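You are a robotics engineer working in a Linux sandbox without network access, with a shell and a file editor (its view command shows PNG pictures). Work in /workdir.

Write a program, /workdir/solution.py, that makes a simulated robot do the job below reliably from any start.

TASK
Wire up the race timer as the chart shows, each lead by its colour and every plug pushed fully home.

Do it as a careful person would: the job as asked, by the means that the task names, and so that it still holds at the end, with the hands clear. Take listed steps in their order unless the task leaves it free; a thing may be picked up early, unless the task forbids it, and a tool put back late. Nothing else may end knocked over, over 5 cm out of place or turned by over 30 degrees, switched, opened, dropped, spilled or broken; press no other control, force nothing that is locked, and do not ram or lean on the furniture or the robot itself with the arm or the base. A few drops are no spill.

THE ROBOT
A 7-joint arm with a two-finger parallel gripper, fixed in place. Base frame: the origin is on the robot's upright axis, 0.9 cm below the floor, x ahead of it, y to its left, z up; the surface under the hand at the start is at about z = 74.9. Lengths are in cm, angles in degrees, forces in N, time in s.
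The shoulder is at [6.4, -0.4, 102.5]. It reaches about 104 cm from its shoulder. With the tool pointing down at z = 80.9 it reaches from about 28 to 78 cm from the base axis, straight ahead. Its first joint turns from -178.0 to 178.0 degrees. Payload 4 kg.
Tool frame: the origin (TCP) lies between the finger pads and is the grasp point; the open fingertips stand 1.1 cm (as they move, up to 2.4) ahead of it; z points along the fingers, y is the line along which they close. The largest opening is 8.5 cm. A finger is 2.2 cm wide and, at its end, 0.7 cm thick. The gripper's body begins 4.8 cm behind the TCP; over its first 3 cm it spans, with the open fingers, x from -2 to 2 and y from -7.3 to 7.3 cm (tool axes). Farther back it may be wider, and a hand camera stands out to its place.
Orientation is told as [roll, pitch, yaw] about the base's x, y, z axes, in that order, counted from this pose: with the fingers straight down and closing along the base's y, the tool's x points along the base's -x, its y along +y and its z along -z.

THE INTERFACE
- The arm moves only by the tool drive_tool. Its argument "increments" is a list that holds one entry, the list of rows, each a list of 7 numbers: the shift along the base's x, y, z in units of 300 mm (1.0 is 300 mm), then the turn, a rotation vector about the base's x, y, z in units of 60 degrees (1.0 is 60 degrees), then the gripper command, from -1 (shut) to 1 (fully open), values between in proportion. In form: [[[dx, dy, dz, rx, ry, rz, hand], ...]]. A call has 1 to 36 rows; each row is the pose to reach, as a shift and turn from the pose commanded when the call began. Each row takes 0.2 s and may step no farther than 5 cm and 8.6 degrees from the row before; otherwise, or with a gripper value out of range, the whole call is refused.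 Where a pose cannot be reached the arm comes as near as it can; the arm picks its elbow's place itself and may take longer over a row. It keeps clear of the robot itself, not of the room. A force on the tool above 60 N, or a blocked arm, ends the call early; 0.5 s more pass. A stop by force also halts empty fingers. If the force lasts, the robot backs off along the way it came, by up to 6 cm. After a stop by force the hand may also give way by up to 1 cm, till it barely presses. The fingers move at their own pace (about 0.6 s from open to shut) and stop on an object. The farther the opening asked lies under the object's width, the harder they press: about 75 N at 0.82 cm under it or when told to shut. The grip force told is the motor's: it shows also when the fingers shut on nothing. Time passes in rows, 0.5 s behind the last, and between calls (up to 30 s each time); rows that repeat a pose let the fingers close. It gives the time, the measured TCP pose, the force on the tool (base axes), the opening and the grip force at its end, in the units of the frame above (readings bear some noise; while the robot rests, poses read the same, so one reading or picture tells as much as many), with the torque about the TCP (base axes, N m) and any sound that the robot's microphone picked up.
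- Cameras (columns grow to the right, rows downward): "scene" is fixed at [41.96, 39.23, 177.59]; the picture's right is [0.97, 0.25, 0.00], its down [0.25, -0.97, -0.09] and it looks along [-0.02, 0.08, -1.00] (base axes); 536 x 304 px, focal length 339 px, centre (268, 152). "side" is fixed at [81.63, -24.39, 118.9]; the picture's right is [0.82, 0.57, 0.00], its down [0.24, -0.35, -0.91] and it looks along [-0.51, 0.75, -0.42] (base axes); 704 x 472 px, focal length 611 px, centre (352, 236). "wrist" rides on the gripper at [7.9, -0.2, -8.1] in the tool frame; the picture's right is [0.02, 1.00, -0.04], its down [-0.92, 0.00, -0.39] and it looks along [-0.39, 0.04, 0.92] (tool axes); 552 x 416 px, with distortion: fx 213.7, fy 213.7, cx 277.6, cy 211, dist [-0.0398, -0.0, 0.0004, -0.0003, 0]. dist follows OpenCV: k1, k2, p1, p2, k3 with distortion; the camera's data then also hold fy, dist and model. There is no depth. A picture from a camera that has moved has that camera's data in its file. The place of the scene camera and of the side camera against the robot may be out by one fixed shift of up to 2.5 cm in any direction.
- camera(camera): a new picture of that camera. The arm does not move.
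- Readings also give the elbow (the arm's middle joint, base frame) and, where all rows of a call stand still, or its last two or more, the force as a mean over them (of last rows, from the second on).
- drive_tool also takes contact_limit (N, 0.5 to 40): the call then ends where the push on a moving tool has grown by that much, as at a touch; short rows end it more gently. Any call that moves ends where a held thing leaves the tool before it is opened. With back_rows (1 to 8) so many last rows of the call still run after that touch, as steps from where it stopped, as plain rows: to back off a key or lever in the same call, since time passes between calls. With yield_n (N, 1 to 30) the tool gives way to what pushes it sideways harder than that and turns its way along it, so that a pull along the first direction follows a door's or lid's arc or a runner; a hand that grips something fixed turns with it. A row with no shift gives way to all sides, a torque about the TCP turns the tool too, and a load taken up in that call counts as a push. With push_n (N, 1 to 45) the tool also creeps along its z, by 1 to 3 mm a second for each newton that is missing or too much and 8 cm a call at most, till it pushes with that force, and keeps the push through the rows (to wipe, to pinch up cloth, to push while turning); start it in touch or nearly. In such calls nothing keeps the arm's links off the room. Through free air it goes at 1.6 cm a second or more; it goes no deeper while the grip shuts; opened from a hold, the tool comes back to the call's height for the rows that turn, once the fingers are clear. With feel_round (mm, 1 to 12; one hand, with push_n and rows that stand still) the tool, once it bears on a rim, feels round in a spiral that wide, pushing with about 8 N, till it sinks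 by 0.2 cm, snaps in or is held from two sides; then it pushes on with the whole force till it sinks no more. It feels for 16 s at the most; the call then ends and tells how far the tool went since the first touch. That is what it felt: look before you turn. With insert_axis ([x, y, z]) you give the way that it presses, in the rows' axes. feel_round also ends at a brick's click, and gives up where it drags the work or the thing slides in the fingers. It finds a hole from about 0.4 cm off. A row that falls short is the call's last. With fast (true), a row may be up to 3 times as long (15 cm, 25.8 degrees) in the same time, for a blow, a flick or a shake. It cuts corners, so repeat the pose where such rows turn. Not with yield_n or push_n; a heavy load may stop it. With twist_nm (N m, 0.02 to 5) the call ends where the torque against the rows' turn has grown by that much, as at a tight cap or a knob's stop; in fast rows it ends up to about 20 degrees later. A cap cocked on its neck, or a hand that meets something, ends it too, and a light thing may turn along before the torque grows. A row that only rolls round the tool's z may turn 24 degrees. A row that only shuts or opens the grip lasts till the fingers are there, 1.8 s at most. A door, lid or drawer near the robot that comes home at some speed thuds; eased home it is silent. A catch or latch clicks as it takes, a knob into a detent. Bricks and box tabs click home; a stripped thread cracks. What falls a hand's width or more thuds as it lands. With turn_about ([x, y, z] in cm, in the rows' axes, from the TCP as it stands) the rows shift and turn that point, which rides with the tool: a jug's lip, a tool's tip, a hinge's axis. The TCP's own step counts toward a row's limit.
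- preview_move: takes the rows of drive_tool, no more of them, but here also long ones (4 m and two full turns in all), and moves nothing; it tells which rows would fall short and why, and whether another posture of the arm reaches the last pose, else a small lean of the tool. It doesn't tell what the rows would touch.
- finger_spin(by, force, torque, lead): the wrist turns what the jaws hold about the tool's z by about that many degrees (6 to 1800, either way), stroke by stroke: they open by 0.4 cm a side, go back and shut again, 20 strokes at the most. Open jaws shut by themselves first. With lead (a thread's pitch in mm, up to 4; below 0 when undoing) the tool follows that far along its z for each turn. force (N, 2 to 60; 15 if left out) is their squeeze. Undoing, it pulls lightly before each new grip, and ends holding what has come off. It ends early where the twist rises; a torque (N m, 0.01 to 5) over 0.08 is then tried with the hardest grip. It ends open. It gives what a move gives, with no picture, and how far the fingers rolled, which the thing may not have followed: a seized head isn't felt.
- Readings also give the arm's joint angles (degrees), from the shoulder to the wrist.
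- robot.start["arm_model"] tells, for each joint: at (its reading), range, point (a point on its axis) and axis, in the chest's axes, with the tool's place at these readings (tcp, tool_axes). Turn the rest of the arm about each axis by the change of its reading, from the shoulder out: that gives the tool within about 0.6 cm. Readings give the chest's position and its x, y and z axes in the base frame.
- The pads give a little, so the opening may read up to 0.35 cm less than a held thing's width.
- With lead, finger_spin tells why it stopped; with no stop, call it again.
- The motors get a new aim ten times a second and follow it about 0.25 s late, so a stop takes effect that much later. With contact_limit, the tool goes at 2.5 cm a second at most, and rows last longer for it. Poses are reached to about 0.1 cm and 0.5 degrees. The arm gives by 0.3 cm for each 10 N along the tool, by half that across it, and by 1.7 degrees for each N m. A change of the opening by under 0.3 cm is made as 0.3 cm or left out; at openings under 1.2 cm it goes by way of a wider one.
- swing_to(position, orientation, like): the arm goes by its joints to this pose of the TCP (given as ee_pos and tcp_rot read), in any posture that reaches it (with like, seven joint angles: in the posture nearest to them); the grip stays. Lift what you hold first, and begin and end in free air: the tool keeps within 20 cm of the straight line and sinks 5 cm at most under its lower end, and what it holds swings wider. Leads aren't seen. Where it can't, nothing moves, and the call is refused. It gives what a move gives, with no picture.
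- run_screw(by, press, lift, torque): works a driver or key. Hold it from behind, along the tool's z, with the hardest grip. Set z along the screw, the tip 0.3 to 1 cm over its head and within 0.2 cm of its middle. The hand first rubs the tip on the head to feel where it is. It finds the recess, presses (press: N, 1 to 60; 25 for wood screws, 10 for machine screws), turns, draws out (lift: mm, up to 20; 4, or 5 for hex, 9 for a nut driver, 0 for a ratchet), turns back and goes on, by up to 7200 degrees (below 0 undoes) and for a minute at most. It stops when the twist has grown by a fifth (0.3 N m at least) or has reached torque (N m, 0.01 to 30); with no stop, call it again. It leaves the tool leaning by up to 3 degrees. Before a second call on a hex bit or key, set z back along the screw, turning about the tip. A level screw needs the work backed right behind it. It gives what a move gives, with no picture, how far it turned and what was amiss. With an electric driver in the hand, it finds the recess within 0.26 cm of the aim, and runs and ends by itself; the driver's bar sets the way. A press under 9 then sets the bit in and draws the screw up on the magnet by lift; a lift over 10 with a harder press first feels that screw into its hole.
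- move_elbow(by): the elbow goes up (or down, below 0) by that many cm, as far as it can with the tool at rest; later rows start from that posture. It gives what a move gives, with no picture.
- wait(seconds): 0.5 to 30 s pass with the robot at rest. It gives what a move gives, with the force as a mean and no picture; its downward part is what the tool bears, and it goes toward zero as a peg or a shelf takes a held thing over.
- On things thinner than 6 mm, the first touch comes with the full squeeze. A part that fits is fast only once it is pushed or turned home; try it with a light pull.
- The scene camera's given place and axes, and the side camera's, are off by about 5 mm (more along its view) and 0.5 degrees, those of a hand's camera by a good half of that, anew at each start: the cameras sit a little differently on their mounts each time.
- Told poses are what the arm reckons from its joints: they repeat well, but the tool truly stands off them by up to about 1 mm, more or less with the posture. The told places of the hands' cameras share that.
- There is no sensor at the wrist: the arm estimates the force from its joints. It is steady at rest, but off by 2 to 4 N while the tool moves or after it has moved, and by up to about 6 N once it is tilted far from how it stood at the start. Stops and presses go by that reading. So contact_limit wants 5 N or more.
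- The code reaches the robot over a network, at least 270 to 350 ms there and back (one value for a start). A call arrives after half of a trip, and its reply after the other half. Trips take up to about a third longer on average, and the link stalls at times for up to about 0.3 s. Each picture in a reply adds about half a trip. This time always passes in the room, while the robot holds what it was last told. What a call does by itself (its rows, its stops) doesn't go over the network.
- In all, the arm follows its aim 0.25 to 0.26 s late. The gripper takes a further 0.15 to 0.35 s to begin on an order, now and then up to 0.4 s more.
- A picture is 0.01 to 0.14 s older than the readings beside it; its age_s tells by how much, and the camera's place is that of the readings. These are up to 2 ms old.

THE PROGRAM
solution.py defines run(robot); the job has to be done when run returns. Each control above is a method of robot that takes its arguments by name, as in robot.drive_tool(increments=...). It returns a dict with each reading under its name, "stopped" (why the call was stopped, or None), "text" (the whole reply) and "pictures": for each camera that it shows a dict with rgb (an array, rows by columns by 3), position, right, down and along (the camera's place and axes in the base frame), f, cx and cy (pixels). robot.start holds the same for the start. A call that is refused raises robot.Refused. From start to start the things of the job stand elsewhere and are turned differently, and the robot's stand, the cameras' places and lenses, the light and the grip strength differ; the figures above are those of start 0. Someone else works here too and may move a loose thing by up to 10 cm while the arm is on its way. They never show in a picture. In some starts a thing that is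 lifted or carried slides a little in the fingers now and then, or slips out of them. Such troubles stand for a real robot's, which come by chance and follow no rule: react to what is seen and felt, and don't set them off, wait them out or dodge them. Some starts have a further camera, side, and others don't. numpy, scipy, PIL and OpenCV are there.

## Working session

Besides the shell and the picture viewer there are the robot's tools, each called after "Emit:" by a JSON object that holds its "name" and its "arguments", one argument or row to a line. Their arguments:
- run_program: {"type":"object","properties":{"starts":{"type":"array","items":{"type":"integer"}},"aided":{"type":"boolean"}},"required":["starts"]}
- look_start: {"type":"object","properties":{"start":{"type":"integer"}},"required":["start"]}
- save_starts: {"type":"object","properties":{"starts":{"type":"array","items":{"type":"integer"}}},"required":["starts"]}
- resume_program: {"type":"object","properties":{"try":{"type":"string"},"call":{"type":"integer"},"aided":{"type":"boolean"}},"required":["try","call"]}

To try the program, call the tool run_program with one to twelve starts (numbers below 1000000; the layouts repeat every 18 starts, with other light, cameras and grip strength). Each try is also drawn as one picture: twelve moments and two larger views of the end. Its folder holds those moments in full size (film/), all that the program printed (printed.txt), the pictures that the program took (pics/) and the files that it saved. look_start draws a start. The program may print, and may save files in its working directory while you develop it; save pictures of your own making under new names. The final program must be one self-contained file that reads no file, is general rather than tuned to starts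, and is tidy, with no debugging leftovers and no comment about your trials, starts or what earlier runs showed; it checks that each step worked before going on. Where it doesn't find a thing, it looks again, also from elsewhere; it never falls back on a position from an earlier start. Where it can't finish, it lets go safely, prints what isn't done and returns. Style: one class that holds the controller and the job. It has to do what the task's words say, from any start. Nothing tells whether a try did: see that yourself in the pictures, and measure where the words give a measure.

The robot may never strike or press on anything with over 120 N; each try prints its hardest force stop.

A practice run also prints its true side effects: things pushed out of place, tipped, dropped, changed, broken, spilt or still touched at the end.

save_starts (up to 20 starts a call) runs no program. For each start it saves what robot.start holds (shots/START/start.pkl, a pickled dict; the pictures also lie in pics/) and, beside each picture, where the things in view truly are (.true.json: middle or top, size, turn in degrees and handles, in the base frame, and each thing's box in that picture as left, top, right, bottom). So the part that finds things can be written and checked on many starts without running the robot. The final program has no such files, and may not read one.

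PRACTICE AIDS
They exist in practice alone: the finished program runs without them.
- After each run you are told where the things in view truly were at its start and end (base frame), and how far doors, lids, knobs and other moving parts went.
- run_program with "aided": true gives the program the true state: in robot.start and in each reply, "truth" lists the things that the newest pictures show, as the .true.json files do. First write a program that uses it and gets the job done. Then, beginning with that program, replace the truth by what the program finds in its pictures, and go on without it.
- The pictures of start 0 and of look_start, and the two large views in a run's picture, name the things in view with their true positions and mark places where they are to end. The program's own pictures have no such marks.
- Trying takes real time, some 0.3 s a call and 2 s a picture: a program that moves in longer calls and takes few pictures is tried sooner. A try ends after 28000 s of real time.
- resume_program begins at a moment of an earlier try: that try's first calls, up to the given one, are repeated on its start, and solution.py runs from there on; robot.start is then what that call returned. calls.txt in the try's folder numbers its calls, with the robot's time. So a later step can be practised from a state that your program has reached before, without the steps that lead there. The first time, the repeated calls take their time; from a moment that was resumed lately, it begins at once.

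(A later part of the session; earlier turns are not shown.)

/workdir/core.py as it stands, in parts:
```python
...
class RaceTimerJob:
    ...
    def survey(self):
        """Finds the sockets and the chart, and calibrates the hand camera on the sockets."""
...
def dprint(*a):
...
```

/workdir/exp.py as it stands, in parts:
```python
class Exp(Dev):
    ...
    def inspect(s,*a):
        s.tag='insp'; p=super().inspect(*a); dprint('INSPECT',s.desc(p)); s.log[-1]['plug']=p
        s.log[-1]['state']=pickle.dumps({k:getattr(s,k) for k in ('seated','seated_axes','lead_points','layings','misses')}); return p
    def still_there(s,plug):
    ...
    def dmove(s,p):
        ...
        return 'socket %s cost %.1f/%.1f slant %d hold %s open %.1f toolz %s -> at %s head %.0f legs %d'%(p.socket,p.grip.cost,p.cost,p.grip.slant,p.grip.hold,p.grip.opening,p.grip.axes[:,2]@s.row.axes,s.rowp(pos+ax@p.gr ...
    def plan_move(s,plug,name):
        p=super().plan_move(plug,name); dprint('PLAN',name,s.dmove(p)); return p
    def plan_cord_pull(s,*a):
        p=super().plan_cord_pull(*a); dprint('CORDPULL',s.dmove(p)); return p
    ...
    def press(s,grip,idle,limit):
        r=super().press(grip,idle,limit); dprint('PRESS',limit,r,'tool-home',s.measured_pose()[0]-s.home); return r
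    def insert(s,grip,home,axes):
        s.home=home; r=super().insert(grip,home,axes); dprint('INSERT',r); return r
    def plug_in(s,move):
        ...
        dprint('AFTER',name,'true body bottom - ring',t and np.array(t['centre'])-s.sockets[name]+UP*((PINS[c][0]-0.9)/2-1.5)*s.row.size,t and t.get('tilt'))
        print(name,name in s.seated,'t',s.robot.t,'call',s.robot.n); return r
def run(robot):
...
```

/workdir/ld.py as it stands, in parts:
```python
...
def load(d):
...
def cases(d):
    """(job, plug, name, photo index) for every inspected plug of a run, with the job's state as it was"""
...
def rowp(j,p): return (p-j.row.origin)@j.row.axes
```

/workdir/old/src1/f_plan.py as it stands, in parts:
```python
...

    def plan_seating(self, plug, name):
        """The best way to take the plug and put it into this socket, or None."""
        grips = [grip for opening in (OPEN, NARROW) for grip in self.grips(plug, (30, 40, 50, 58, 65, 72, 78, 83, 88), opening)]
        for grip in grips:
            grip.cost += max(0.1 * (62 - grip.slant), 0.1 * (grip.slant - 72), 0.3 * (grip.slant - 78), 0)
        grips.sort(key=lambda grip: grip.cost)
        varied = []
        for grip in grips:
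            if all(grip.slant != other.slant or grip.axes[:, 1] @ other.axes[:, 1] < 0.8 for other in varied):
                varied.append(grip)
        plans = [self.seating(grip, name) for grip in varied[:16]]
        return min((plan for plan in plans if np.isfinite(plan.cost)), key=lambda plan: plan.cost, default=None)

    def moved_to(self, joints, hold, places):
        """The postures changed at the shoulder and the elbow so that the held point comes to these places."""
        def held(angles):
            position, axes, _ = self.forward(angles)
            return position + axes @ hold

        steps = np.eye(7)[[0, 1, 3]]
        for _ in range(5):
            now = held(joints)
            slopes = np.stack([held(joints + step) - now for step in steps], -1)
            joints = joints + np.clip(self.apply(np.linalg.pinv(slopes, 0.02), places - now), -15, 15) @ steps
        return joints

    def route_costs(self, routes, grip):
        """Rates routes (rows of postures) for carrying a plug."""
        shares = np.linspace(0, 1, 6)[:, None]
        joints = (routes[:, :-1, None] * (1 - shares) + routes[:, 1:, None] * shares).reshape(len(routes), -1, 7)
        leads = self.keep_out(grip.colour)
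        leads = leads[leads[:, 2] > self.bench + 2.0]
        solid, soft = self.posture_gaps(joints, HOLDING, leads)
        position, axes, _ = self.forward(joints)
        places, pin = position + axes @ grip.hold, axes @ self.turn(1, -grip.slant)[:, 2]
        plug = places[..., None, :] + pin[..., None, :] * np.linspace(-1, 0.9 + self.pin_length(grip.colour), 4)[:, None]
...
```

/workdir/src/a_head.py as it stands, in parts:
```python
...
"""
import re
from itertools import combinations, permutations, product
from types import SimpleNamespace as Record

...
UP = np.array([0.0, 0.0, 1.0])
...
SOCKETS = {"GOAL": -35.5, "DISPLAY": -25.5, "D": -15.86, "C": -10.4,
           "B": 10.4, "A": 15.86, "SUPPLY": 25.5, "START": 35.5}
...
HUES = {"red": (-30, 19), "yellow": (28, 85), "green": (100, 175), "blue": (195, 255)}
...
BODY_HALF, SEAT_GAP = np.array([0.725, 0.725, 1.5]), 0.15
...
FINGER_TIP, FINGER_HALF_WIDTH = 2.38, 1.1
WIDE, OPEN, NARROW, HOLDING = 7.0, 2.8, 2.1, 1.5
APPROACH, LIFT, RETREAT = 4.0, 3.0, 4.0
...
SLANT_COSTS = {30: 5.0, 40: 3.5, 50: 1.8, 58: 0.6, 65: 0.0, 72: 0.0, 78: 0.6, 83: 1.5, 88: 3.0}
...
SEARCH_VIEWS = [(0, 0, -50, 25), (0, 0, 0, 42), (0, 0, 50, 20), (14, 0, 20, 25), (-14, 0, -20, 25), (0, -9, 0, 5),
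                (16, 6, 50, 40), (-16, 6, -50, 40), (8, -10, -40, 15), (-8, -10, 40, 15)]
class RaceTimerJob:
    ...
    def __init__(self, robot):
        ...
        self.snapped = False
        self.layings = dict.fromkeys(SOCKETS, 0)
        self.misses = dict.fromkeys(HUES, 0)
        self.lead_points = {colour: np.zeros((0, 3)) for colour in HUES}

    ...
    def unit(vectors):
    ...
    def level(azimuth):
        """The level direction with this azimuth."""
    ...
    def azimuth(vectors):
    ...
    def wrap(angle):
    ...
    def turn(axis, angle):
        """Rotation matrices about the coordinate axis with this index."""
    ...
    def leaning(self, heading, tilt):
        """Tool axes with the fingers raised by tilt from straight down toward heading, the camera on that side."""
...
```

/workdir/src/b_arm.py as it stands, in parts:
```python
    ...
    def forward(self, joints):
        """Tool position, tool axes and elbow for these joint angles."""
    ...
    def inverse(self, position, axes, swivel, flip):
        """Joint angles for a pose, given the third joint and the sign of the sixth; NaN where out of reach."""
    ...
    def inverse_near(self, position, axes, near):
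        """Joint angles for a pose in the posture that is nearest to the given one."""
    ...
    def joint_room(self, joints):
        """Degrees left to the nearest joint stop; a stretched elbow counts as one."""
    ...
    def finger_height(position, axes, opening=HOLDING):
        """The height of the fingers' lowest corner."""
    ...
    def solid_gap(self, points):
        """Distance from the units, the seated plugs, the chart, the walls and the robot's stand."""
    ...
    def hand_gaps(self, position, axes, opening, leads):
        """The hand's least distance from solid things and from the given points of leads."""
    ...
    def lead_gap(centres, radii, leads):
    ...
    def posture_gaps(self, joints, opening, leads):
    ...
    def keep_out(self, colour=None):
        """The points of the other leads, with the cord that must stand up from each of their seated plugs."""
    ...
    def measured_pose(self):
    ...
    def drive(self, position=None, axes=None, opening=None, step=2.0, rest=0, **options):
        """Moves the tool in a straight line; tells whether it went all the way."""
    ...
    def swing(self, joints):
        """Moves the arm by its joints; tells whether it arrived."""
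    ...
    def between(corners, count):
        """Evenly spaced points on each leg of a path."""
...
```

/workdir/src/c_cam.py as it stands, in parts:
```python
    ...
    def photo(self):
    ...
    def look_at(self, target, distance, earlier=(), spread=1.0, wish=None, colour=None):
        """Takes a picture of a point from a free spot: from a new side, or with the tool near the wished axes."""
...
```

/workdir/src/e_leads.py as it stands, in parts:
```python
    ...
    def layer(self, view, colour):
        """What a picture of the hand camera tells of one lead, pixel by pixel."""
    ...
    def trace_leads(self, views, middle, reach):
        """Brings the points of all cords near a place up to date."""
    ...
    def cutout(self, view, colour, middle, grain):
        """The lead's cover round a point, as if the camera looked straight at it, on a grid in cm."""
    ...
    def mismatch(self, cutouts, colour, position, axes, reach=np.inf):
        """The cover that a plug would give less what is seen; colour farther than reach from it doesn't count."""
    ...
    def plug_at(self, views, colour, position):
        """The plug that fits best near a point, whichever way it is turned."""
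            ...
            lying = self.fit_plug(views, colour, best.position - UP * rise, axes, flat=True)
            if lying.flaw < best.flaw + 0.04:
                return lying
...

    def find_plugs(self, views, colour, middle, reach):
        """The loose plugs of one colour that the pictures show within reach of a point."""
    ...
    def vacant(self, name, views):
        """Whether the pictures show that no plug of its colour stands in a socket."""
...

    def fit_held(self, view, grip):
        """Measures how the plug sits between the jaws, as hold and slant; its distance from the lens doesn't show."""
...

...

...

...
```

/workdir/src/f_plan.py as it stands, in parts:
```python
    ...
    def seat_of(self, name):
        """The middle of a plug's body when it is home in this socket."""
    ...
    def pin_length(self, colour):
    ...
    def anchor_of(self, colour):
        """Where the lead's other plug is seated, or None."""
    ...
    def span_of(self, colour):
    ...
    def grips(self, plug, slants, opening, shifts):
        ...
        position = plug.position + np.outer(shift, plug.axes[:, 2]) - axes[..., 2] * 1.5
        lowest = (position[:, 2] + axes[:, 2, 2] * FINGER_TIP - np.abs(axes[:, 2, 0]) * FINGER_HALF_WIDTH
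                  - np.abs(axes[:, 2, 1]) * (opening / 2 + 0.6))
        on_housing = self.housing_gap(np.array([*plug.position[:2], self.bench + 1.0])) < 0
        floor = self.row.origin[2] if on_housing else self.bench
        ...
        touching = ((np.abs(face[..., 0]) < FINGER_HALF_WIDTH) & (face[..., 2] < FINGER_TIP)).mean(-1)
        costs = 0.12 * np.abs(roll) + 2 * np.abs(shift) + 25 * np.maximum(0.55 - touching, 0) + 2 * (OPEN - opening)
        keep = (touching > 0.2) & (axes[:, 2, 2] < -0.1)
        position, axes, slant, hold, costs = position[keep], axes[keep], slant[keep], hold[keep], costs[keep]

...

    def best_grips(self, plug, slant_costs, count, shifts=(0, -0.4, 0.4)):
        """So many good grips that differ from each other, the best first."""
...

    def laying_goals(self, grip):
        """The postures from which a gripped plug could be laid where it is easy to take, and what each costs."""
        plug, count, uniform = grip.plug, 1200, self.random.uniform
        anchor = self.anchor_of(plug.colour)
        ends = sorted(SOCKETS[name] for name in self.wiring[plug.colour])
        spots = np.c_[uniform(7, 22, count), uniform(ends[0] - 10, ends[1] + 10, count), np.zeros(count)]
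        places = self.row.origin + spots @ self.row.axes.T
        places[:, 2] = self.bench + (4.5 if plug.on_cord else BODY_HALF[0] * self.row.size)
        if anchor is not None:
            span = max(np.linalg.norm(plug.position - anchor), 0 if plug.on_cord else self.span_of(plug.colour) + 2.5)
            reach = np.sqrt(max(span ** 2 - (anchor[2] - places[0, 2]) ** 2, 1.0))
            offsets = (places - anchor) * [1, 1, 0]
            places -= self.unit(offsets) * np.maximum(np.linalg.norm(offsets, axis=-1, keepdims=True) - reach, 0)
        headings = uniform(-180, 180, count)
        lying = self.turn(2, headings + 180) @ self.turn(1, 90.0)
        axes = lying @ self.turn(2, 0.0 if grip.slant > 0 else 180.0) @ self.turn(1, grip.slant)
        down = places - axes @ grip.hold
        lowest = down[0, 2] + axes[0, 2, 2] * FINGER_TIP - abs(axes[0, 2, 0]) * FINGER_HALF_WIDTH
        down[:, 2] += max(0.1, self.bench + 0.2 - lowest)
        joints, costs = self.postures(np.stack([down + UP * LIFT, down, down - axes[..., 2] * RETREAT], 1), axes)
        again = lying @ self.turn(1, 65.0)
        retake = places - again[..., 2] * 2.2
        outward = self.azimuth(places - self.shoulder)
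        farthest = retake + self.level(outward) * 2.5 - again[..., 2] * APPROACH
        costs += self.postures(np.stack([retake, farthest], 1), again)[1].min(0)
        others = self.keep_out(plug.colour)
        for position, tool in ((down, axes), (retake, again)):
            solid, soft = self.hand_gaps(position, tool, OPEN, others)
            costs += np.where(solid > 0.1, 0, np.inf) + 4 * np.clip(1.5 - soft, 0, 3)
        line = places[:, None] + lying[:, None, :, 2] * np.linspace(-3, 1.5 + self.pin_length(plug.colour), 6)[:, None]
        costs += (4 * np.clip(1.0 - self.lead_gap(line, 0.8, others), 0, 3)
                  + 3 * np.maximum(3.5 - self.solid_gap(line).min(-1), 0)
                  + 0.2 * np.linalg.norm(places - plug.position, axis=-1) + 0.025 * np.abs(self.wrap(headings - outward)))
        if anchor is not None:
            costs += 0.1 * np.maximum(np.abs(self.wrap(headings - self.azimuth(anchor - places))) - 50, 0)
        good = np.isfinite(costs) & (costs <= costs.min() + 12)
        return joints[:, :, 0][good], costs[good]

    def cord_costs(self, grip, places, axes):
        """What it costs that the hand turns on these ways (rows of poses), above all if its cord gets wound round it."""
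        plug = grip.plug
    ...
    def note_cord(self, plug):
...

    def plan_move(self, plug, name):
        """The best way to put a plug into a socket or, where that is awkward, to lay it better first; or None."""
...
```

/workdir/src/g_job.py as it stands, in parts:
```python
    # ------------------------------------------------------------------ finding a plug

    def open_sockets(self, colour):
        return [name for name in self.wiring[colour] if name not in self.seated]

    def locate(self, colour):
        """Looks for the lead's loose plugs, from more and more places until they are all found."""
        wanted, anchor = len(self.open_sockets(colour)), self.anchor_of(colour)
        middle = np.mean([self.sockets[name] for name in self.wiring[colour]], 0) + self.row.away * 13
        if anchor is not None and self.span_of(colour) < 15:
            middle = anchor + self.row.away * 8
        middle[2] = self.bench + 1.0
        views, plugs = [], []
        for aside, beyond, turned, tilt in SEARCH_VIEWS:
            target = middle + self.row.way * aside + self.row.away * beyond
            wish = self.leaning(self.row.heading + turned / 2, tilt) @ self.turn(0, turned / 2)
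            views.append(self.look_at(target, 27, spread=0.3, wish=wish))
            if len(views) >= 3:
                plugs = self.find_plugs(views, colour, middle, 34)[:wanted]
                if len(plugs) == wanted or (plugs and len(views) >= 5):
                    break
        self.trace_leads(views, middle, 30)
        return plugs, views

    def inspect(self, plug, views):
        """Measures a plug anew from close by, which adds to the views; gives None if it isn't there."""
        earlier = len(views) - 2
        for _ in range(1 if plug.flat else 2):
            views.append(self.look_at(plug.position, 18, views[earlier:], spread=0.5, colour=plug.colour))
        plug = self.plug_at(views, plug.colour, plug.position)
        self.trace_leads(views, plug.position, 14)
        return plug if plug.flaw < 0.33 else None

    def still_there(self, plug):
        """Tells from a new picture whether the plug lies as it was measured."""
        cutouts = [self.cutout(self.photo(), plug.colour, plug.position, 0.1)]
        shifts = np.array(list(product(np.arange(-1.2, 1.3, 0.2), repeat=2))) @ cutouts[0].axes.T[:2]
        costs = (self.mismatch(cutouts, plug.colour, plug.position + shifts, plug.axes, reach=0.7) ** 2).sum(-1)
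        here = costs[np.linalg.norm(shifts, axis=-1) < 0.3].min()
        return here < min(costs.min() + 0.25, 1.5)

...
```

```bash
cd /workdir && python3 - <<'EOF'
def sub(f,a,b,n=1):
    s=open(f).read(); assert s.count(a)>=1,(f,a); open(f,'w').write(s.replace(a,b) if n==0 else s.replace(a,b,n))
def cut(f,a,b,new):
    s=open(f).read(); i=s.index(a); k=s.index(b,i) if b else len(s); open(f,'w').write(s[:i]+new+s[k:])
A,B,C,E,F,G='src/a_head.py','src/b_arm.py','src/c_cam.py','src/e_leads.py','src/f_plan.py','src/g_job.py'
sub(E,'if lying.flaw < best.flaw + 0.04:','if lying.flaw < best.flaw + (0.07 if abs(best.axes[2, 2]) < 0.05 else 0.04):')
sub(F,'''        lowest = (position[:, 2] + axes[:, 2, 2] * FINGER_TIP - np.abs(axes[:, 2, 0]) * FINGER_HALF_WIDTH
                  - np.abs(axes[:, 2, 1]) * (opening / 2 + 0.6))
''','''        lowest = self.finger_height(position, axes, opening)
''')
sub(F,'''        costs = 0.12 * np.abs(roll) + 2 * np.abs(shift) + 25 * np.maximum(0.55 - touching, 0) + 2 * (OPEN - opening)
''','''        costs = (0.12 * np.abs(roll) + 3 * np.abs(shift - shifts[0]) + 25 * np.maximum(0.55 - touching, 0)
                 + 2 * (OPEN - opening))
''')
sub(F,'count, shifts=(0, -0.4, 0.4)):','count, shifts=(-0.35, 0.0, 0.35)):')
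cut(F,'    def laying_goals(self, grip):','    def cord_costs(','''    def laying_goals(self, grip):
        """The postures from which a gripped plug could be laid where it is easy to take, and what each costs."""
        plug, count, uniform = grip.plug, 1200, self.random.uniform
        anchor, span = self.anchor_of(plug.colour), self.span_of(plug.colour)
        ends = sorted(SOCKETS[name] for name in self.wiring[plug.colour])
        spots = np.c_[uniform(7, 24, count), uniform(ends[0] - 10, ends[1] + 10, count), np.zeros(count)]
        places = self.row.origin + spots @ self.row.axes.T
        places[:, 2] = self.bench + (4.5 if plug.cord else BODY_HALF[0] * self.row.size)
        if anchor is not None:
            length = max(np.linalg.norm(plug.position - anchor), 0.65 * span + 4.5 if plug.cord else span + 2.5)
            reach = np.sqrt(max(length ** 2 - (anchor[2] - places[0, 2]) ** 2, 1.0))
            offsets = (places - anchor) * [1, 1, 0]
            places -= self.unit(offsets) * np.maximum(np.linalg.norm(offsets, axis=-1, keepdims=True) - reach, 0)
        # A long cord turns its plug back to the way that it lay.
        leeway = 20 if span > 15 and plug.flat else 180
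        headings = self.azimuth(-plug.axes[:, 2]) + uniform(-leeway, leeway, count)
        lying = self.turn(2, headings + 180) @ self.turn(1, 90.0)
        axes = lying @ self.turn(2, 0.0 if grip.slant > 0 else 180.0) @ self.turn(1, grip.slant)
        down = places - axes @ grip.hold
        down[:, 2] += max(0.1, self.bench + 0.2 - self.finger_height(down[0], axes[0]))
        joints, costs = self.postures(np.stack([down + UP * LIFT, down, down - axes[..., 2] * RETREAT], 1), axes)
        again = lying @ self.turn(1, 72.0)
        retake = places + lying[..., 2] * plug.cord - again[..., 2] * 2.2
        outward = self.azimuth(places - self.shoulder)
        farthest = retake + self.level(outward) * 1.5 - again[..., 2] * APPROACH
        costs += np.minimum(self.postures(np.stack([retake, farthest], 1), again)[1].min(0), 10.0)
        others = self.keep_out(plug.colour)
        for position, tool in ((down, axes), (retake, again)):
            solid, soft = self.hand_gaps(position, tool, OPEN, others)
            costs += np.where(solid > 0.1, 0, np.inf) + 4 * np.clip(1.5 - soft, 0, 3)
        extent = np.linspace(-3, plug.cord + 1.5 + self.pin_length(plug.colour), 8)
        line = places[:, None] + lying[:, None, :, 2] * extent[:, None]
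        costs += (4 * np.clip(1.0 - self.lead_gap(line, 0.8, others), 0, 3)
                  + 3 * np.maximum(3.0 - self.solid_gap(line).min(-1), 0)
                  + 2 * np.maximum(7.0 - ((line - self.row.origin) @ self.row.away).min(-1), 0)
                  + 0.2 * np.abs(np.linalg.norm(places - plug.position, axis=-1) - 4.0)
                  + 0.025 * np.abs(self.wrap(headings - outward)))
        if anchor is not None:
            costs += 0.1 * np.maximum(np.abs(self.wrap(headings - self.azimuth(anchor - places))) - 50, 0)
        good = np.isfinite(costs) & (costs <= costs.min() + 12)
        return joints[:, :, 0][good], costs[good]

''')
cut(F,'    def plan_move(self, plug, name):',None,'''    def plan_seating(self, plug, name):
        """The best way to take a plug and put it into a socket, or None."""
        self.note_cord(plug)
        move = self.best_move(self.best_grips(plug, SLANT_COSTS, 30), lambda grip: self.seating_goals(grip, name))
        if move:
            move.socket = name
        return move

    def plan_cord_pull(self, colour, plug):
        """The best way to draw a plug that is hemmed in or hidden (None) into the open by its cord, or None."""
        points, anchor = self.lead_points[colour], self.anchor_of(colour)
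        if anchor is not None:
            points = points[np.linalg.norm((points - anchor)[:, :2], axis=-1) > 5.0]
        if len(points) == 0:
            return None
        origin = points.mean(0) if anchor is None else anchor
        end = plug.position if plug else points[np.linalg.norm(points - origin, axis=-1).argmax()]
        remoteness = np.abs(np.linalg.norm(points - end, axis=-1) - self.random.uniform(3.5, 6.0))
        tried, moves = [], []
        for point in points[np.argsort(remoteness)]:
            piece = points[np.linalg.norm(points - point, axis=-1) < 1.7]
            if len(tried) >= 8 or len(moves) >= 3:
                break
            if len(piece) < 5 or any(np.linalg.norm(point - other) < 1.5 for other in tried):
                continue
            spreads, ways = np.linalg.svd(piece - piece.mean(0), full_matrices=False)[1:]
            if spreads[1] < 0.55 * spreads[0]:
                tried.append(point)
                way = ways[0] if ways[0] @ (end - point) > 0 else -ways[0]
                axes = self.turn(2, self.azimuth(way)) @ self.turn(1, np.degrees(np.arccos(way[2])))
                move = self.plan_laying(Record(colour=colour, position=piece.mean(0), axes=axes, flat=False,
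                                               cord=np.linalg.norm(end - point) + (0.1 if plug else 4.0)))
                moves += [move] if move else []
        return min(moves, key=lambda move: move.cost, default=None)
''')
sub(A,'''        self.layings = dict.fromkeys(SOCKETS, 0)
        self.misses = dict.fromkeys(HUES, 0)
''','''        self.tried = Counter()
''')
sub(A,'import re\n','import re\nfrom collections import Counter\n')
open(G,'w').write('''    # ------------------------------------------------------------------ finding a plug

    def open_sockets(self, colour):
        return [name for name in self.wiring[colour] if name not in self.seated]

    def look_round(self, middle, distance, sights):
        """Pictures of a place, one for each of these rows of SEARCH_VIEWS."""
        return [self.look_at(middle + self.row.way * aside + self.row.away * beyond, distance, spread=0.3,
                             wish=self.leaning(self.row.heading + turned / 2, tilt) @ self.turn(0, turned / 2))
                for aside, beyond, turned, tilt in sights]

    def locate(self, colour):
        """Looks for the lead's loose plugs, from more and more places until they are all found."""
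        wanted, anchor = len(self.open_sockets(colour)), self.anchor_of(colour)
        middle = np.mean([self.sockets[name] for name in self.wiring[colour]], 0) + self.row.away * 13
        if anchor is not None and self.span_of(colour) < 15:
            middle = anchor + self.row.away * 8
        middle[2] = self.bench + 1.0
        views = self.look_round(middle, 27, SEARCH_VIEWS[:3])
        if self.dragging(views):
            self.shake_off(middle)
            views = self.look_round(middle, 27, SEARCH_VIEWS[:3])
        plugs = self.find_plugs(views, colour, middle, 34)[:wanted]
        for sight in SEARCH_VIEWS[3:]:
            if len(plugs) == wanted or (plugs and len(views) >= 5):
                break
            views += self.look_round(middle, 27, [sight])
            plugs = self.find_plugs(views, colour, middle, 34)[:wanted]
        self.trace_leads(views, middle, 30)
        return plugs, views

    def inspect(self, plug, views):
        """Measures a plug anew from close by, which adds to the views; gives None if it isn't there."""
        earlier = len(views) - 2
        for _ in range(1 if plug.flat else 2):
            views.append(self.look_at(plug.position, 18, views[earlier:], spread=0.5, colour=plug.colour))
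        plug = self.plug_at(views, plug.colour, plug.position)
        self.trace_leads(views, plug.position, 14)
        return plug if plug.flaw < 0.33 else None

    def still_there(self, plug):
        """Tells from a new picture whether the plug lies as it was measured."""
        cutouts = [self.cutout(self.photo(), plug.colour, plug.position, 0.1)]
        shifts = np.array(list(product(np.arange(-1.2, 1.3, 0.2), repeat=2))) @ cutouts[0].axes.T[:2]
        costs = (self.mismatch(cutouts, plug.colour, plug.position + shifts, plug.axes, reach=0.7) ** 2).sum(-1)
        here = costs[np.linalg.norm(shifts, axis=-1) < 0.3].min()
        return here < min(costs.min() + 0.25, 1.5)

    def guess_cord(self, colour):
        """Replaces what was seen of a lead that has been moved by the room that its cord may now take up."""
        tops = [self.sockets[name] + UP * 8.0 for name in self.wiring[colour] if name in self.seated]
        if len(tops) == 1:
            tops.append(tops[0] + self.row.away * 9.0 - UP * 3.0)
        if tops:
            around = np.vstack([np.zeros(3), np.eye(3), -np.eye(3)[:2]]) * 2.5
            self.lead_points[colour] = (self.between(tops, 10)[:, None] + around).reshape(-1, 3)

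    # ------------------------------------------------------------------ handling a plug

    def holding(self, grip):
        """Whether the jaws have the plug, by its faces or its edges; a cord is too thin to be told from nothing."""
        return grip.plug.cord > 0 or 1.0 < self.reading["grip_width"] < 2.15

    def close_on(self, grip):
        """From the posture before a grip, brings the jaws round the plug and shuts them; tells whether they hold it."""
        if grip.opening != self.opening:
            self.drive(opening=grip.opening)
        self.drive(grip.position + grip.axes[:, 2] * 0.25 * (grip.plug.cord > 0), grip.axes, step=0.4, contact_limit=9)
        short = (grip.position - self.aim_position) @ grip.axes[:, 2]
        if short < 0.35:
            self.drive(opening=0.0)
            grip.hold = grip.hold + [0.0, 0.0, max(short, 0.0)]
            if self.holding(grip):
                return True
        self.let_go()
        return False

    def let_go(self, widest=OPEN):
        """Opens the jaws as far as there is room and draws them back."""
        least = max(self.opening, NARROW, min(self.reading["grip_width"], 2.0) + 0.6)
        self.drive(opening=max([least] + [opening for opening in np.arange(widest, least, -0.7)
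                                          if self.hand_gaps(self.aim_position, self.aim_axes, opening, [])[0] > 0.1]))
        self.drive(self.aim_position - self.aim_axes[:, 2] * RETREAT, step=0.5, contact_limit=15)
        if self.opening != OPEN:
            self.drive(opening=OPEN)

    def shake_off(self, place):
        """Frees the hand of a lead that hangs on it, by opening it and turning it to and fro above a place."""
        for turned, height in ((0, 15), (60, 15), (-60, 15), (0, 24)):
            axes = self.leaning(self.azimuth(place - self.shoulder) + turned, 0)
            self.travel(self.inverse(place + UP * height, axes, 0.0, 1))
            self.drive(opening=WIDE)
        self.drive(opening=OPEN)

    def carry(self, move):
        """Lifts the plug and takes it along its route; where that fails, it is put back."""
        self.drive(self.aim_position + UP * LIFT, step=1.0)
        for passed, joints in enumerate(move.route[1:], 1):
            if not (self.holding(move.grip) and self.swing(joints) and self.holding(move.grip)):
                self.lay_down(move.grip, move.route[:passed][::-1])
                return False
        return True

    def lay_down(self, grip, route=()):
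        """Takes the plug along a route, if it is still in the hand, lowers it and lets go."""
        if all(self.holding(grip) and self.swing(joints) for joints in route) and self.holding(grip):
            self.drive(self.aim_position - UP * LIFT, step=0.4, contact_limit=8)
        self.let_go(WIDE)

    def follow_slide(self, grip):
        """Looks at the held plug and brings the grip up to date if the plug has moved between the jaws."""
        hold, slant, flaw = self.fit_held(self.photo(), grip)
        hold[1] = 0.0
        turned = abs(slant - grip.slant) > 11 and grip.slant > 55 and self.reading["grip_width"] < 1.7
        if flaw < 0.35 and (turned or np.linalg.norm(hold - grip.hold) > 0.15):
            grip.hold, grip.slant = hold, slant if turned else grip.slant

    def finger_room(self):
        """How far the fingers are above the housings."""
        return self.finger_height(*self.measured_pose()) - self.row.origin[2]

    def press(self, grip, idle, limit):
        """Pushes down step by step, giving way sideways, up to a force or until the plug has snapped in and bears."""
        for _ in range(20):
            force, snapped = self.force() - idle, self.snapped
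            needed = 20.0 if snapped else limit
            sideways = force * [0.02, 0.02, 0.0] * (force[2] > 6.0)
            self.drive(self.aim_position + sideways - UP * np.clip(0.035 * (needed + 3 - force[2]), 0.12, 0.5))
            if (snapped == self.snapped and self.force()[2] - idle[2] > needed
                    or self.finger_room() < -0.05 or not self.holding(grip)):
                break

    def ease_off(self):
        """Takes the push off without pulling."""
        self.drive(self.measured_pose()[0] - UP * 0.1)

    def push_home(self, grip, name, idle):
        """Pushes a plug that stands in its socket home, with a new grip if it jams; tells whether it snapped in."""
        axes = self.leaning(self.azimuth(self.aim_axes[:, 2]), grip.slant)
        for regrip in (False, True, True):
            if regrip:
                grip.hold = UP * 1.5 + self.turn(1, -grip.slant)[:, 2] * 0.35
                self.drive(opening=OPEN)
                self.drive(self.seat_of(name) + UP * 0.5 * (not self.snapped) - axes @ grip.hold, axes, step=0.4,
                           contact_limit=12)
                self.drive(opening=0.0)
            if not self.holding(grip):
                return False
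            self.press(grip, idle, 44)
            clean = self.snapped and self.finger_room() > 0.25
            self.ease_off()
            if clean and self.snapped:
                break
        return self.snapped

    def insert(self, grip, name, home, axes):
        """Lowers the held plug to where the tool has it home, feeling for the hole if need be; tells whether it took."""
        pin = self.pin_length(grip.colour)

        def on_rim():
            return not self.snapped and self.measured_pose()[0][2] - home[2] > max(pin - 0.6, 0.6 * pin)

        self.drive(home + UP * (pin + 1.2), axes, step=1.0)
        self.aim_position, self.aim_axes = self.measured_pose()
        if not (self.drive(home + UP * (pin + 0.6), axes) and self.holding(grip)):
            return False
        idle, self.snapped = self.force(), False
        self.press(grip, idle, 15)
        if on_rim() and self.holding(grip):
            self.ease_off()
            self.drive(rest=5, push_n=12, feel_round=7, insert_axis=[0, 0, -1])
        if on_rim():
            self.ease_off()
            return False
        return self.push_home(grip, name, idle)

    def plug_in(self, move):
        """Puts the held plug into its socket and pushes it home; one that doesn't take is laid back."""
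        grip, name = move.grip, move.socket
        waiting, heading = (self.aim_position, self.aim_axes), self.azimuth(self.aim_axes[:, 2])
        for ahead in (0.0, -0.5, 0.5):
            self.follow_slide(grip)
            axes = self.leaning(heading, grip.slant)
            home = self.seat_of(name) - axes @ grip.hold + self.level(heading) * ahead
            joints = self.inverse_near(home, axes, self.joints())
            if not (self.joint_room(joints) > 0 and self.posture_gaps(joints, HOLDING, [])[0] > -0.3):
                break
            if self.insert(grip, name, home, axes):
                self.seated[name] = grip.colour
                self.seated_axes[name] = axes @ self.turn(1, -grip.slant)
                self.tried.clear()
                self.let_go()
                return
            if not self.holding(grip):
                break
            self.drive(np.array([*self.aim_position[:2], waiting[0][2] + 0.5]), step=0.5)
            self.aim_position, self.aim_axes = self.measured_pose()
            self.drive(*waiting, step=1.0)
        self.lay_down(grip, move.route[-2::-1])

    def confirm(self, name):
        """Makes sure of a plug that may have come loose: it is pressed home again, or its socket counts as open."""
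        colour, seat = self.seated[name], self.seat_of(name)
        views = self.look_round(seat, 22, SEARCH_VIEWS[:3])
        self.trace_leads(views, seat, 20)
        gone = self.vacant(name, views)
        del self.seated[name]
        if gone:
            return
        plug = Record(colour=colour, position=seat + UP * 0.3, axes=self.seated_axes[name], cord=0.0)
        grips = self.best_grips(plug, SLANT_COSTS, 3)
        grip = next((grip for grip in grips if self.travel(grip.before) and self.close_on(grip)), None)
        if grip:
            self.snapped = False
            self.press(grip, self.force(), 42)
            self.ease_off()
        self.seated[name] = colour
        if grip:
            self.let_go()

    def next_move(self, colour):
        """Looks at the lead and plans what to do with it next; what has been tried in vain counts as costlier."""
        names = self.open_sockets(colour)
        plugs, views = self.locate(colour)
        pairs = min((list(zip(plugs, order)) for order in permutations(names)),
                    key=lambda pairs: sum(((plug.position - self.sockets[name]) ** 2).sum() for plug, name in pairs))
        moves, measured = [], []

        def consider(move, kind, extra):
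            if move:
                move.kind = kind
                move.cost += extra + max(move.grip.cost - 12, 0) + 9 * self.tried[colour, kind]
                moves.append(move)

        def none_under(cost):
            return all(move.cost >= cost for move in moves)

        for plug, name in sorted(pairs, key=lambda pair: names.index(pair[1])):
            plug = self.inspect(plug, views) if none_under(23) else None
            if plug:
                measured.append(plug)
                consider(self.plan_seating(plug, name), name, 8 * names.index(name))
        for plug in measured:
            if none_under(28):
                consider(self.plan_laying(plug), "laying", 22)
            if none_under(36):
                consider(self.plan_cord_pull(colour, plug), "pull", 22)
        if not measured:
            self.tried[colour, "search"] += 1
            if self.tried[colour, "search"] > 1:
                consider(self.plan_cord_pull(colour, next(iter(plugs), None)), "pull", 0)
        return min(moves, key=lambda move: move.cost, default=None)

    def serve(self, colour):
        """One attempt to get the lead's next plug in, or at least to where it can be taken better."""
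        move = self.next_move(colour)
        if not move:
            return
        self.tried[colour, move.kind] += 1
        grip = move.grip
        if not (self.travel(grip.before) and (grip.plug.cord or self.still_there(grip.plug)) and self.close_on(grip)):
            return
        if self.carry(move):
            if move.socket:
                self.plug_in(move)
            else:
                self.lay_down(grip)
        self.guess_cord(colour)

    # ------------------------------------------------------------------ the job

    def settle_doubts(self):
        for name in sorted(self.doubtful):
            self.doubtful.discard(name)
            if name in self.seated:
                self.confirm(name)

    def check_sockets(self):
        """Looks along the row for plugs that are no longer in their sockets."""
        for along in (30, 13, -13, -30):
            middle = self.row.origin + self.row.way * along
            views = self.look_round(middle, 26, SEARCH_VIEWS[:3])
            self.trace_leads(views, middle, 20)
            self.doubtful |= {name for name in self.seated if abs(SOCKETS[name] - along) < 8 and self.vacant(name, views)}
        self.settle_doubts()

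    def run(self):
        self.drive(opening=OPEN)
        if not self.survey():
            print("Not done: the timer's sockets or the chart were not found, so nothing is wired.")
            return
        for _ in range(3):
            # The short leads go first, as the long ones arch over them.
            for colour in sorted(self.wiring, key=self.span_of):
                for _ in range(10):
                    if self.open_sockets(colour):
                        self.serve(colour)
                        self.settle_doubts()
            self.check_sockets()
            if len(self.seated) == len(SOCKETS) and not self.doubtful:
                break
        self.look_at(self.row.origin, 45, spread=0.2, wish=self.leaning(self.row.heading, 12))
        for colour, names in self.wiring.items():
            for name in names:
                if name not in self.seated or name in self.doubtful:
                    print(f"Not done: the {colour} lead is not home in socket {name}.")
''')
sub(E,'''    def fit_held(self, view, grip):''','''    def dragging(self, views):
        """Whether a lead hangs on the hand: it then covers the same pixels beside the fingers in every picture."""
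        sight = views[0].axes.T @ views[0].tool[1] @ self.unit(-self.lens_position)
        near = self.pixel_rays @ sight > 0.9
        return any((np.all([self.layer(view, colour).faint for view in views], 0) & near).sum() > 250 for colour in HUES)

    def fit_held(self, view, grip):''')
X='exp.py'
sub(X,"('seated','seated_axes','lead_points','layings','misses')","('seated','seated_axes','lead_points','tried')")
cut(X,'    def plan_move(','    def plan_cord_pull','''    def plan_seating(s,plug,name):
        p=super().plan_seating(plug,name); dprint('PLAN',name,s.dmove(p)); return p
    def next_move(s,c):
        p=super().next_move(c); dprint('CHOSEN',p and p.kind,s.dmove(p) if p and not p.socket else ''); return p
    def confirm(s,name):
        s.tag='confirm'; super().confirm(name); print('CONFIRM',name,name in s.seated,s.snapped)
    def dragging(s,V):
        r=super().dragging(V)
        if r: print('DRAGGING',V[0].index)
        return r
    def check_sockets(s):
        s.tag='check'; dprint('CHECK'); super().check_sockets()
    def travel(s,g):
        r=super().travel(g)
        if not r: dprint('TRAVEL failed',s.joints(),g)
        return r
''')
sub(X,"dprint('PRESS',limit,r,'tool-home',s.measured_pose()[0]-s.home)","dprint('PRESS',limit,s.snapped,'tool-home',s.measured_pose()[0]-s.home,'room %.2f'%s.finger_room())")
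sub(X,'''def insert(s,grip,home,axes):
        s.home=home; r=super().insert(grip,home,axes)''','''def insert(s,grip,name,home,axes):
        s.home=home; r=super().insert(grip,name,home,axes)''')
sub(X,"        print(name,name in s.seated,'t',s.robot.t,'call',s.robot.n); return r","""        dprint(name,name in s.seated,'t',s.robot.t,'call',s.robot.n)
        if name not in s.seated: print(name,'failed')""")
EOF
./mk.sh && export OMP_NUM_THREADS=1 OPENBLAS_NUM_THREADS=1 && cat > t24.py <<'EOF'
from ld import *
import re
for d in sys.argv[1:]:
    j,V=load(d); txt=open(d+'/dev.txt').read(); out=[]
    for a,b in re.findall(r'LOCATE \w+ views (\d+)\.\.(\d+)',txt):
        views=V[int(a):int(a)+3]
        sight = views[0].axes.T @ views[0].tool[1] @ j.unit(-j.lens_position); near = j.pixel_rays @ sight > 0.9
        n=max((np.all([j.layer(view, colour).faint for view in views], 0) & near).sum() for colour in HUES)
        if n>10: out.append((a,n))
        for v in views: v.layers=None
    print(d,out)
EOF
cat > t25.py <<'EOF'
from ld import *
for d in sys.argv[1:]:
    old=[l for l in open(d+'/dev.txt') if l.startswith('PLAN')]
    for (j,p,name,k),o in zip(cases(d),old):
        p.cord=0.; t=time.time(); m=j.plan_seating(p,name)
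        def f(m):
            if not m: return 'None'
            pos,ax,_=j.forward(m.route[-1]); return '%.0f/%.0f s%d h%.0f'%(m.grip.cost,m.cost,m.grip.slant,j.wrap(j.azimuth(ax[:,2])-j.row.heading))+('' if m.socket else ' to %s'%rowp(j,pos+ax@m.grip.hold)[:2].round())
        if not m or m.cost>23 or 'socket None' in o:
            print(d.split('start')[1],k,name,rowp(j,p.position)[:2].round(),'az%.0f'%j.wrap(j.azimuth(p.axes[:,2])-j.row.heading),'old',' '.join(o.split()[3:8]),'| seat',f(m),*(['| lay',f(j.plan_laying(p)),'| pull',f(j.plan_cord_pull(p.colour,p))] if not m or m.cost>28 else []),'%.0fs'%(time.time()-t))
EOF
(python3 t25.py runs/011_start{0,1,2,3,4,5} > o1.txt 2>&1; python3 t24.py runs/011_start{1,6,9} >> o1.txt ) &  python3 t25.py runs/011_start{6,7,8,9,10,11} > o2.txt 2>&1; wait; cat o1.txt o2.txt
```

```text
0 12 SUPPLY [15. 15.] az-169 old None cost 0.4/8.0 slant 95 | seat 9/25 s88 h45 1s
0 76 START [ 8. 31.] az169 old None cost 0.4/10.4 slant 95 | seat 14/28 s83 h15 1s
1 43 START [17. 33.] az166 old None cost 1.6/9.0 slant 95 | seat None | lay 0/8 s-95 h-18 to [12. 19.] | pull 1/7 s-110 h-50 to [13. 28.] 7s
1 49 START [13. 25.] az-166 old None cost 0.4/6.9 slant 80 | seat None | lay 0/5 s80 h-163 to [12. 11.] | pull 1/6 s110 h70 to [11. 25.] 7s
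1 54 START [13. 22.] az172 old None cost 0.4/5.7 slant 95 | seat None | lay 0/3 s-95 h-12 to [12. 17.] | pull 0/5 s-80 h94 to [20. 21.] 7s
1 59 START [11. 21.] az-180 old None cost 0.4/6.1 slant -80 | seat None | lay 0/3 s-80 h168 to [12. 17.] | pull 1/4 s110 h40 to [14. 16.] 7s
1 87 START [-4.  2.] az142 old START cost 22.9/39.3 slant 40 | seat 21/35 s58 h20 | lay 13/23 s95 h85 to [10.  1.] | pull 1/7 s-110 h83 to [8. 1.] 9s
2 11 SUPPLY [14. 27.] az-145 old None cost 1.3/9.5 slant 95 | seat None | lay 2/8 s95 h88 to [ 9. 18.] | pull 3/8 s-95 h-55 to [15. 23.] 7s
2 24 A [ 6. 23.] az140 old A cost 12.3/27.7 slant 65 | seat 13/29 s58 h65 | lay 9/19 s-65 h96 to [ 8. 34.] | pull 1/10 s50 h-70 to [ 8. 18.] 9s
2 30 A [ 6. 25.] az120 old  | seat None | lay None | pull 1/6 s80 h-48 to [10. 23.] 7s
2 51 D [  6. -25.] az-126 old None cost 20.5/30.1 slant 50 | seat None | lay 21/30 s-50 h-90 to [  9. -33.] | pull 1/9 s-50 h87 to [  8. -18.] 9s
2 58 D [  5. -28.] az-98 old  | seat None | lay None | pull 1/9 s-50 h91 to [  8. -18.] 7s
2 63 D [  6. -25.] az-135 old D cost 13.4/28.6 slant 40 | seat 13/28 s40 h145 | lay 12/22 s-50 h-101 to [  9. -34.] | pull 0/5 s-80 h64 to [ 11. -22.] 10s
2 84 START [21. 37.] az123 old None cost 13.4/21.5 slant -95 | seat 15/23 s83 h40 0s
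3 26 DISPLAY [  4. -31.] az171 old  | seat None | lay None | pull 1/5 s-95 h60 to [ 12. -30.] 7s
3 57 START [16. 31.] az-172 old None cost 0.4/8.1 slant -95 | seat 15/26 s83 h40 0s
3 62 START [10. 25.] az174 old None cost 0.4/6.3 slant -80 | seat 1/15 s78 h40 1s
3 67 START [11. 22.] az-170 old None cost 0.4/6.7 slant 80 | seat 1/14 s78 h40 1s
3 73 START [11. 17.] az-169 old None cost 0.3/6.4 slant 80 | seat 1/15 s78 h40 1s
3 89 START [11. 16.] az-103 old START cost 4.1/48.2 slant 65 | seat 7/25 s58 h15 1s
4 12 SUPPLY [18. 25.] az-163 old None cost 1.8/15.0 slant -110 | seat None | lay 2/13 s-110 h-41 to [ 9. 16.] | pull 6/14 s-130 h-48 to [12. 13.] 10s
4 51 D [  6. -25.] az-96 old  | seat 16/25 s30 h-80 1s
4 56 D [  6. -21.] az134 old D cost 29.6/34.9 slant 30 | seat None | lay None | pull 1/7 s-65 h94 to [  8. -18.] 9s
4 84 START [14. 37.] az-147 old None cost 4.3/15.8 slant -110 | seat None | lay 3/15 s110 h50 to [11.  1.] | pull 4/15 s130 h118 to [12. 21.] 5s
5 42 SUPPLY [15. 21.] az120 old None cost 0.7/4.3 slant -95 | seat 10/21 s65 h80 1s
5 63 A [ 6. 27.] az-86 old  | seat None | lay None | pull 2/8 s95 h108 to [10. 22.] 9s
5 68 A [ 6. 25.] az-89 old  | seat None | lay None | pull 1/8 s-95 h124 to [11. 24.] 9s
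5 88 START [19. 30.] az-177 old None cost 0.4/6.0 slant -95 | seat 2/26 s83 h140 1s
5 93 START [14. 27.] az173 old START cost 0.5/26.3 slant 72 | seat 3/25 s72 h145 1s
runs/011_start1 [('61', np.int64(834)), ('71', np.int64(1478))]
runs/011_start6 []
runs/011_start9 [('118', np.int64(34))]
6 27 SUPPLY [14. 25.] az166 old None cost 0.4/6.8 slant 95 | seat 3/16 s88 h40 1s
6 41 A [ 6. 22.] az99 old A cost 26.5/31.4 slant 40 | seat 25/32 s40 h-10 | lay None | pull 1/11 s65 h-89 to [ 8. 18.] 9s
6 72 GOAL [ 17. -41.] az-147 old None cost 3.0/10.4 slant 110 | seat 7/18 s88 h-10 0s
6 92 START [12. 29.] az-133 old None cost 0.4/9.6 slant 95 | seat 5/20 s88 h40 1s
6 105 B [18. 19.] az-153 old None cost 0.4/8.5 slant 95 | seat None | lay 0/16 s95 h46 to [12. 15.] | pull 3/8 s-95 h99 to [14. 19.] 6s
7 27 DISPLAY [  7. -25.] az162 old None cost 0.4/10.0 slant 95 | seat 4/20 s83 h-10 1s
7 32 DISPLAY [  9. -23.] az-133 old DISPLAY cost 24.0/33.5 slant 58 | seat 15/25 s72 h-55 1s
7 61 GOAL [ 15. -38.] az173 old None cost 2.3/12.5 slant 110 | seat None | lay 2/14 s110 h-7 to [ 17. -35.] | pull 5/14 s-130 h62 to [ 11. -26.] 5s
8 62 START [19. 34.] az172 old None cost 2.9/11.5 slant -95 | seat None | lay 1/8 s95 h-17 to [11. 18.] | pull 8/15 s-110 h-31 to [16. 20.] 6s
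8 67 START [19. 34.] az172 old None cost 3.0/11.3 slant -95 | seat None | lay 2/8 s95 h-13 to [11. 19.] | pull 1/7 s-110 h-41 to [13. 25.] 6s
8 72 START [11. 19.] az-170 old None cost 0.4/6.5 slant 80 | seat None | lay 0/3 s95 h14 to [12. 12.] | pull 0/4 s-95 h-16 to [19. 12.] 7s
8 77 START [14. 17.] az171 old None cost 0.4/5.0 slant 95 | seat None | lay 0/3 s80 h171 to [12. 13.] | pull 0/3 s95 h-10 to [16. 12.] 7s
8 83 START [13. 17.] az177 old  | seat None | lay 0/2 s95 h-2 to [12. 12.] | pull 0/3 s-95 h-13 to [17. 12.] 7s
8 93 START [13. 19.] az-86 old START cost 3.6/28.3 slant 65 | seat 5/24 s58 h140 1s
8 101 GOAL [ 17. -37.] az145 old None cost 0.4/8.2 slant 95 | seat 3/16 s88 h-10 0s
9 19 D [  6. -25.] az-122 old D cost 25.6/32.8 slant 30 | seat 25/32 s30 h-60 | lay None | pull 5/12 s-50 h-88 to [  9. -32.] 7s
9 25 D [  6. -27.] az-122 old  | seat None | lay None | pull 1/10 s65 h81 to [  9. -19.] 7s
9 30 D [  6. -28.] az-85 old  | seat None | lay None | pull 1/8 s50 h83 to [  7. -17.] 7s
9 58 GOAL [ 18. -34.] az-178 old None cost 1.9/13.7 slant -110 | seat None | lay 2/13 s-110 h3 to [ 19. -30.] | pull 5/14 s-110 h66 to [ 10. -30.] 5s
9 106 GOAL [  1. -31.] az172 old  | seat None | lay None | pull 1/9 s-95 h69 to [ 11. -30.] 7s
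9 117 START [19. 41.] az161 old None cost 5.1/13.9 slant 110 | seat 20/32 s83 h40 | lay 5/16 s110 h-39 to [11. 19.] | pull 6/14 s130 h-55 to [12. 27.] 7s
9 121 START [19. 41.] az161 old None cost 5.0/13.9 slant 110 | seat 18/30 s83 h40 | lay 5/15 s110 h-39 to [11. 17.] | pull 9/18 s130 h-61 to [13. 25.] 6s
9 125 START [19. 41.] az161 old None cost 4.5/13.5 slant 110 | seat None | lay 4/15 s110 h-38 to [10. 20.] | pull 6/14 s-130 h-55 to [11. 25.] 6s
10 20 D [  6. -16.] az-25 old None cost 3.0/11.3 slant -80 | seat None | lay 4/11 s-80 h89 to [  9. -18.] | pull 1/8 s-95 h-93 to [  7. -17.] 10s
11 56 START [17. 28.] az-168 old None cost 0.4/7.4 slant 95 | seat 16/27 s83 h20 0s
11 61 START [ 5. 21.] az-134 old  | seat None | lay None | pull 0/4 s95 h73 to [12. 21.] 5s
11 69 START [ 7. 23.] az-74 old None cost 5.0/13.6 slant 110 | seat 12/27 s78 h20 1s
```

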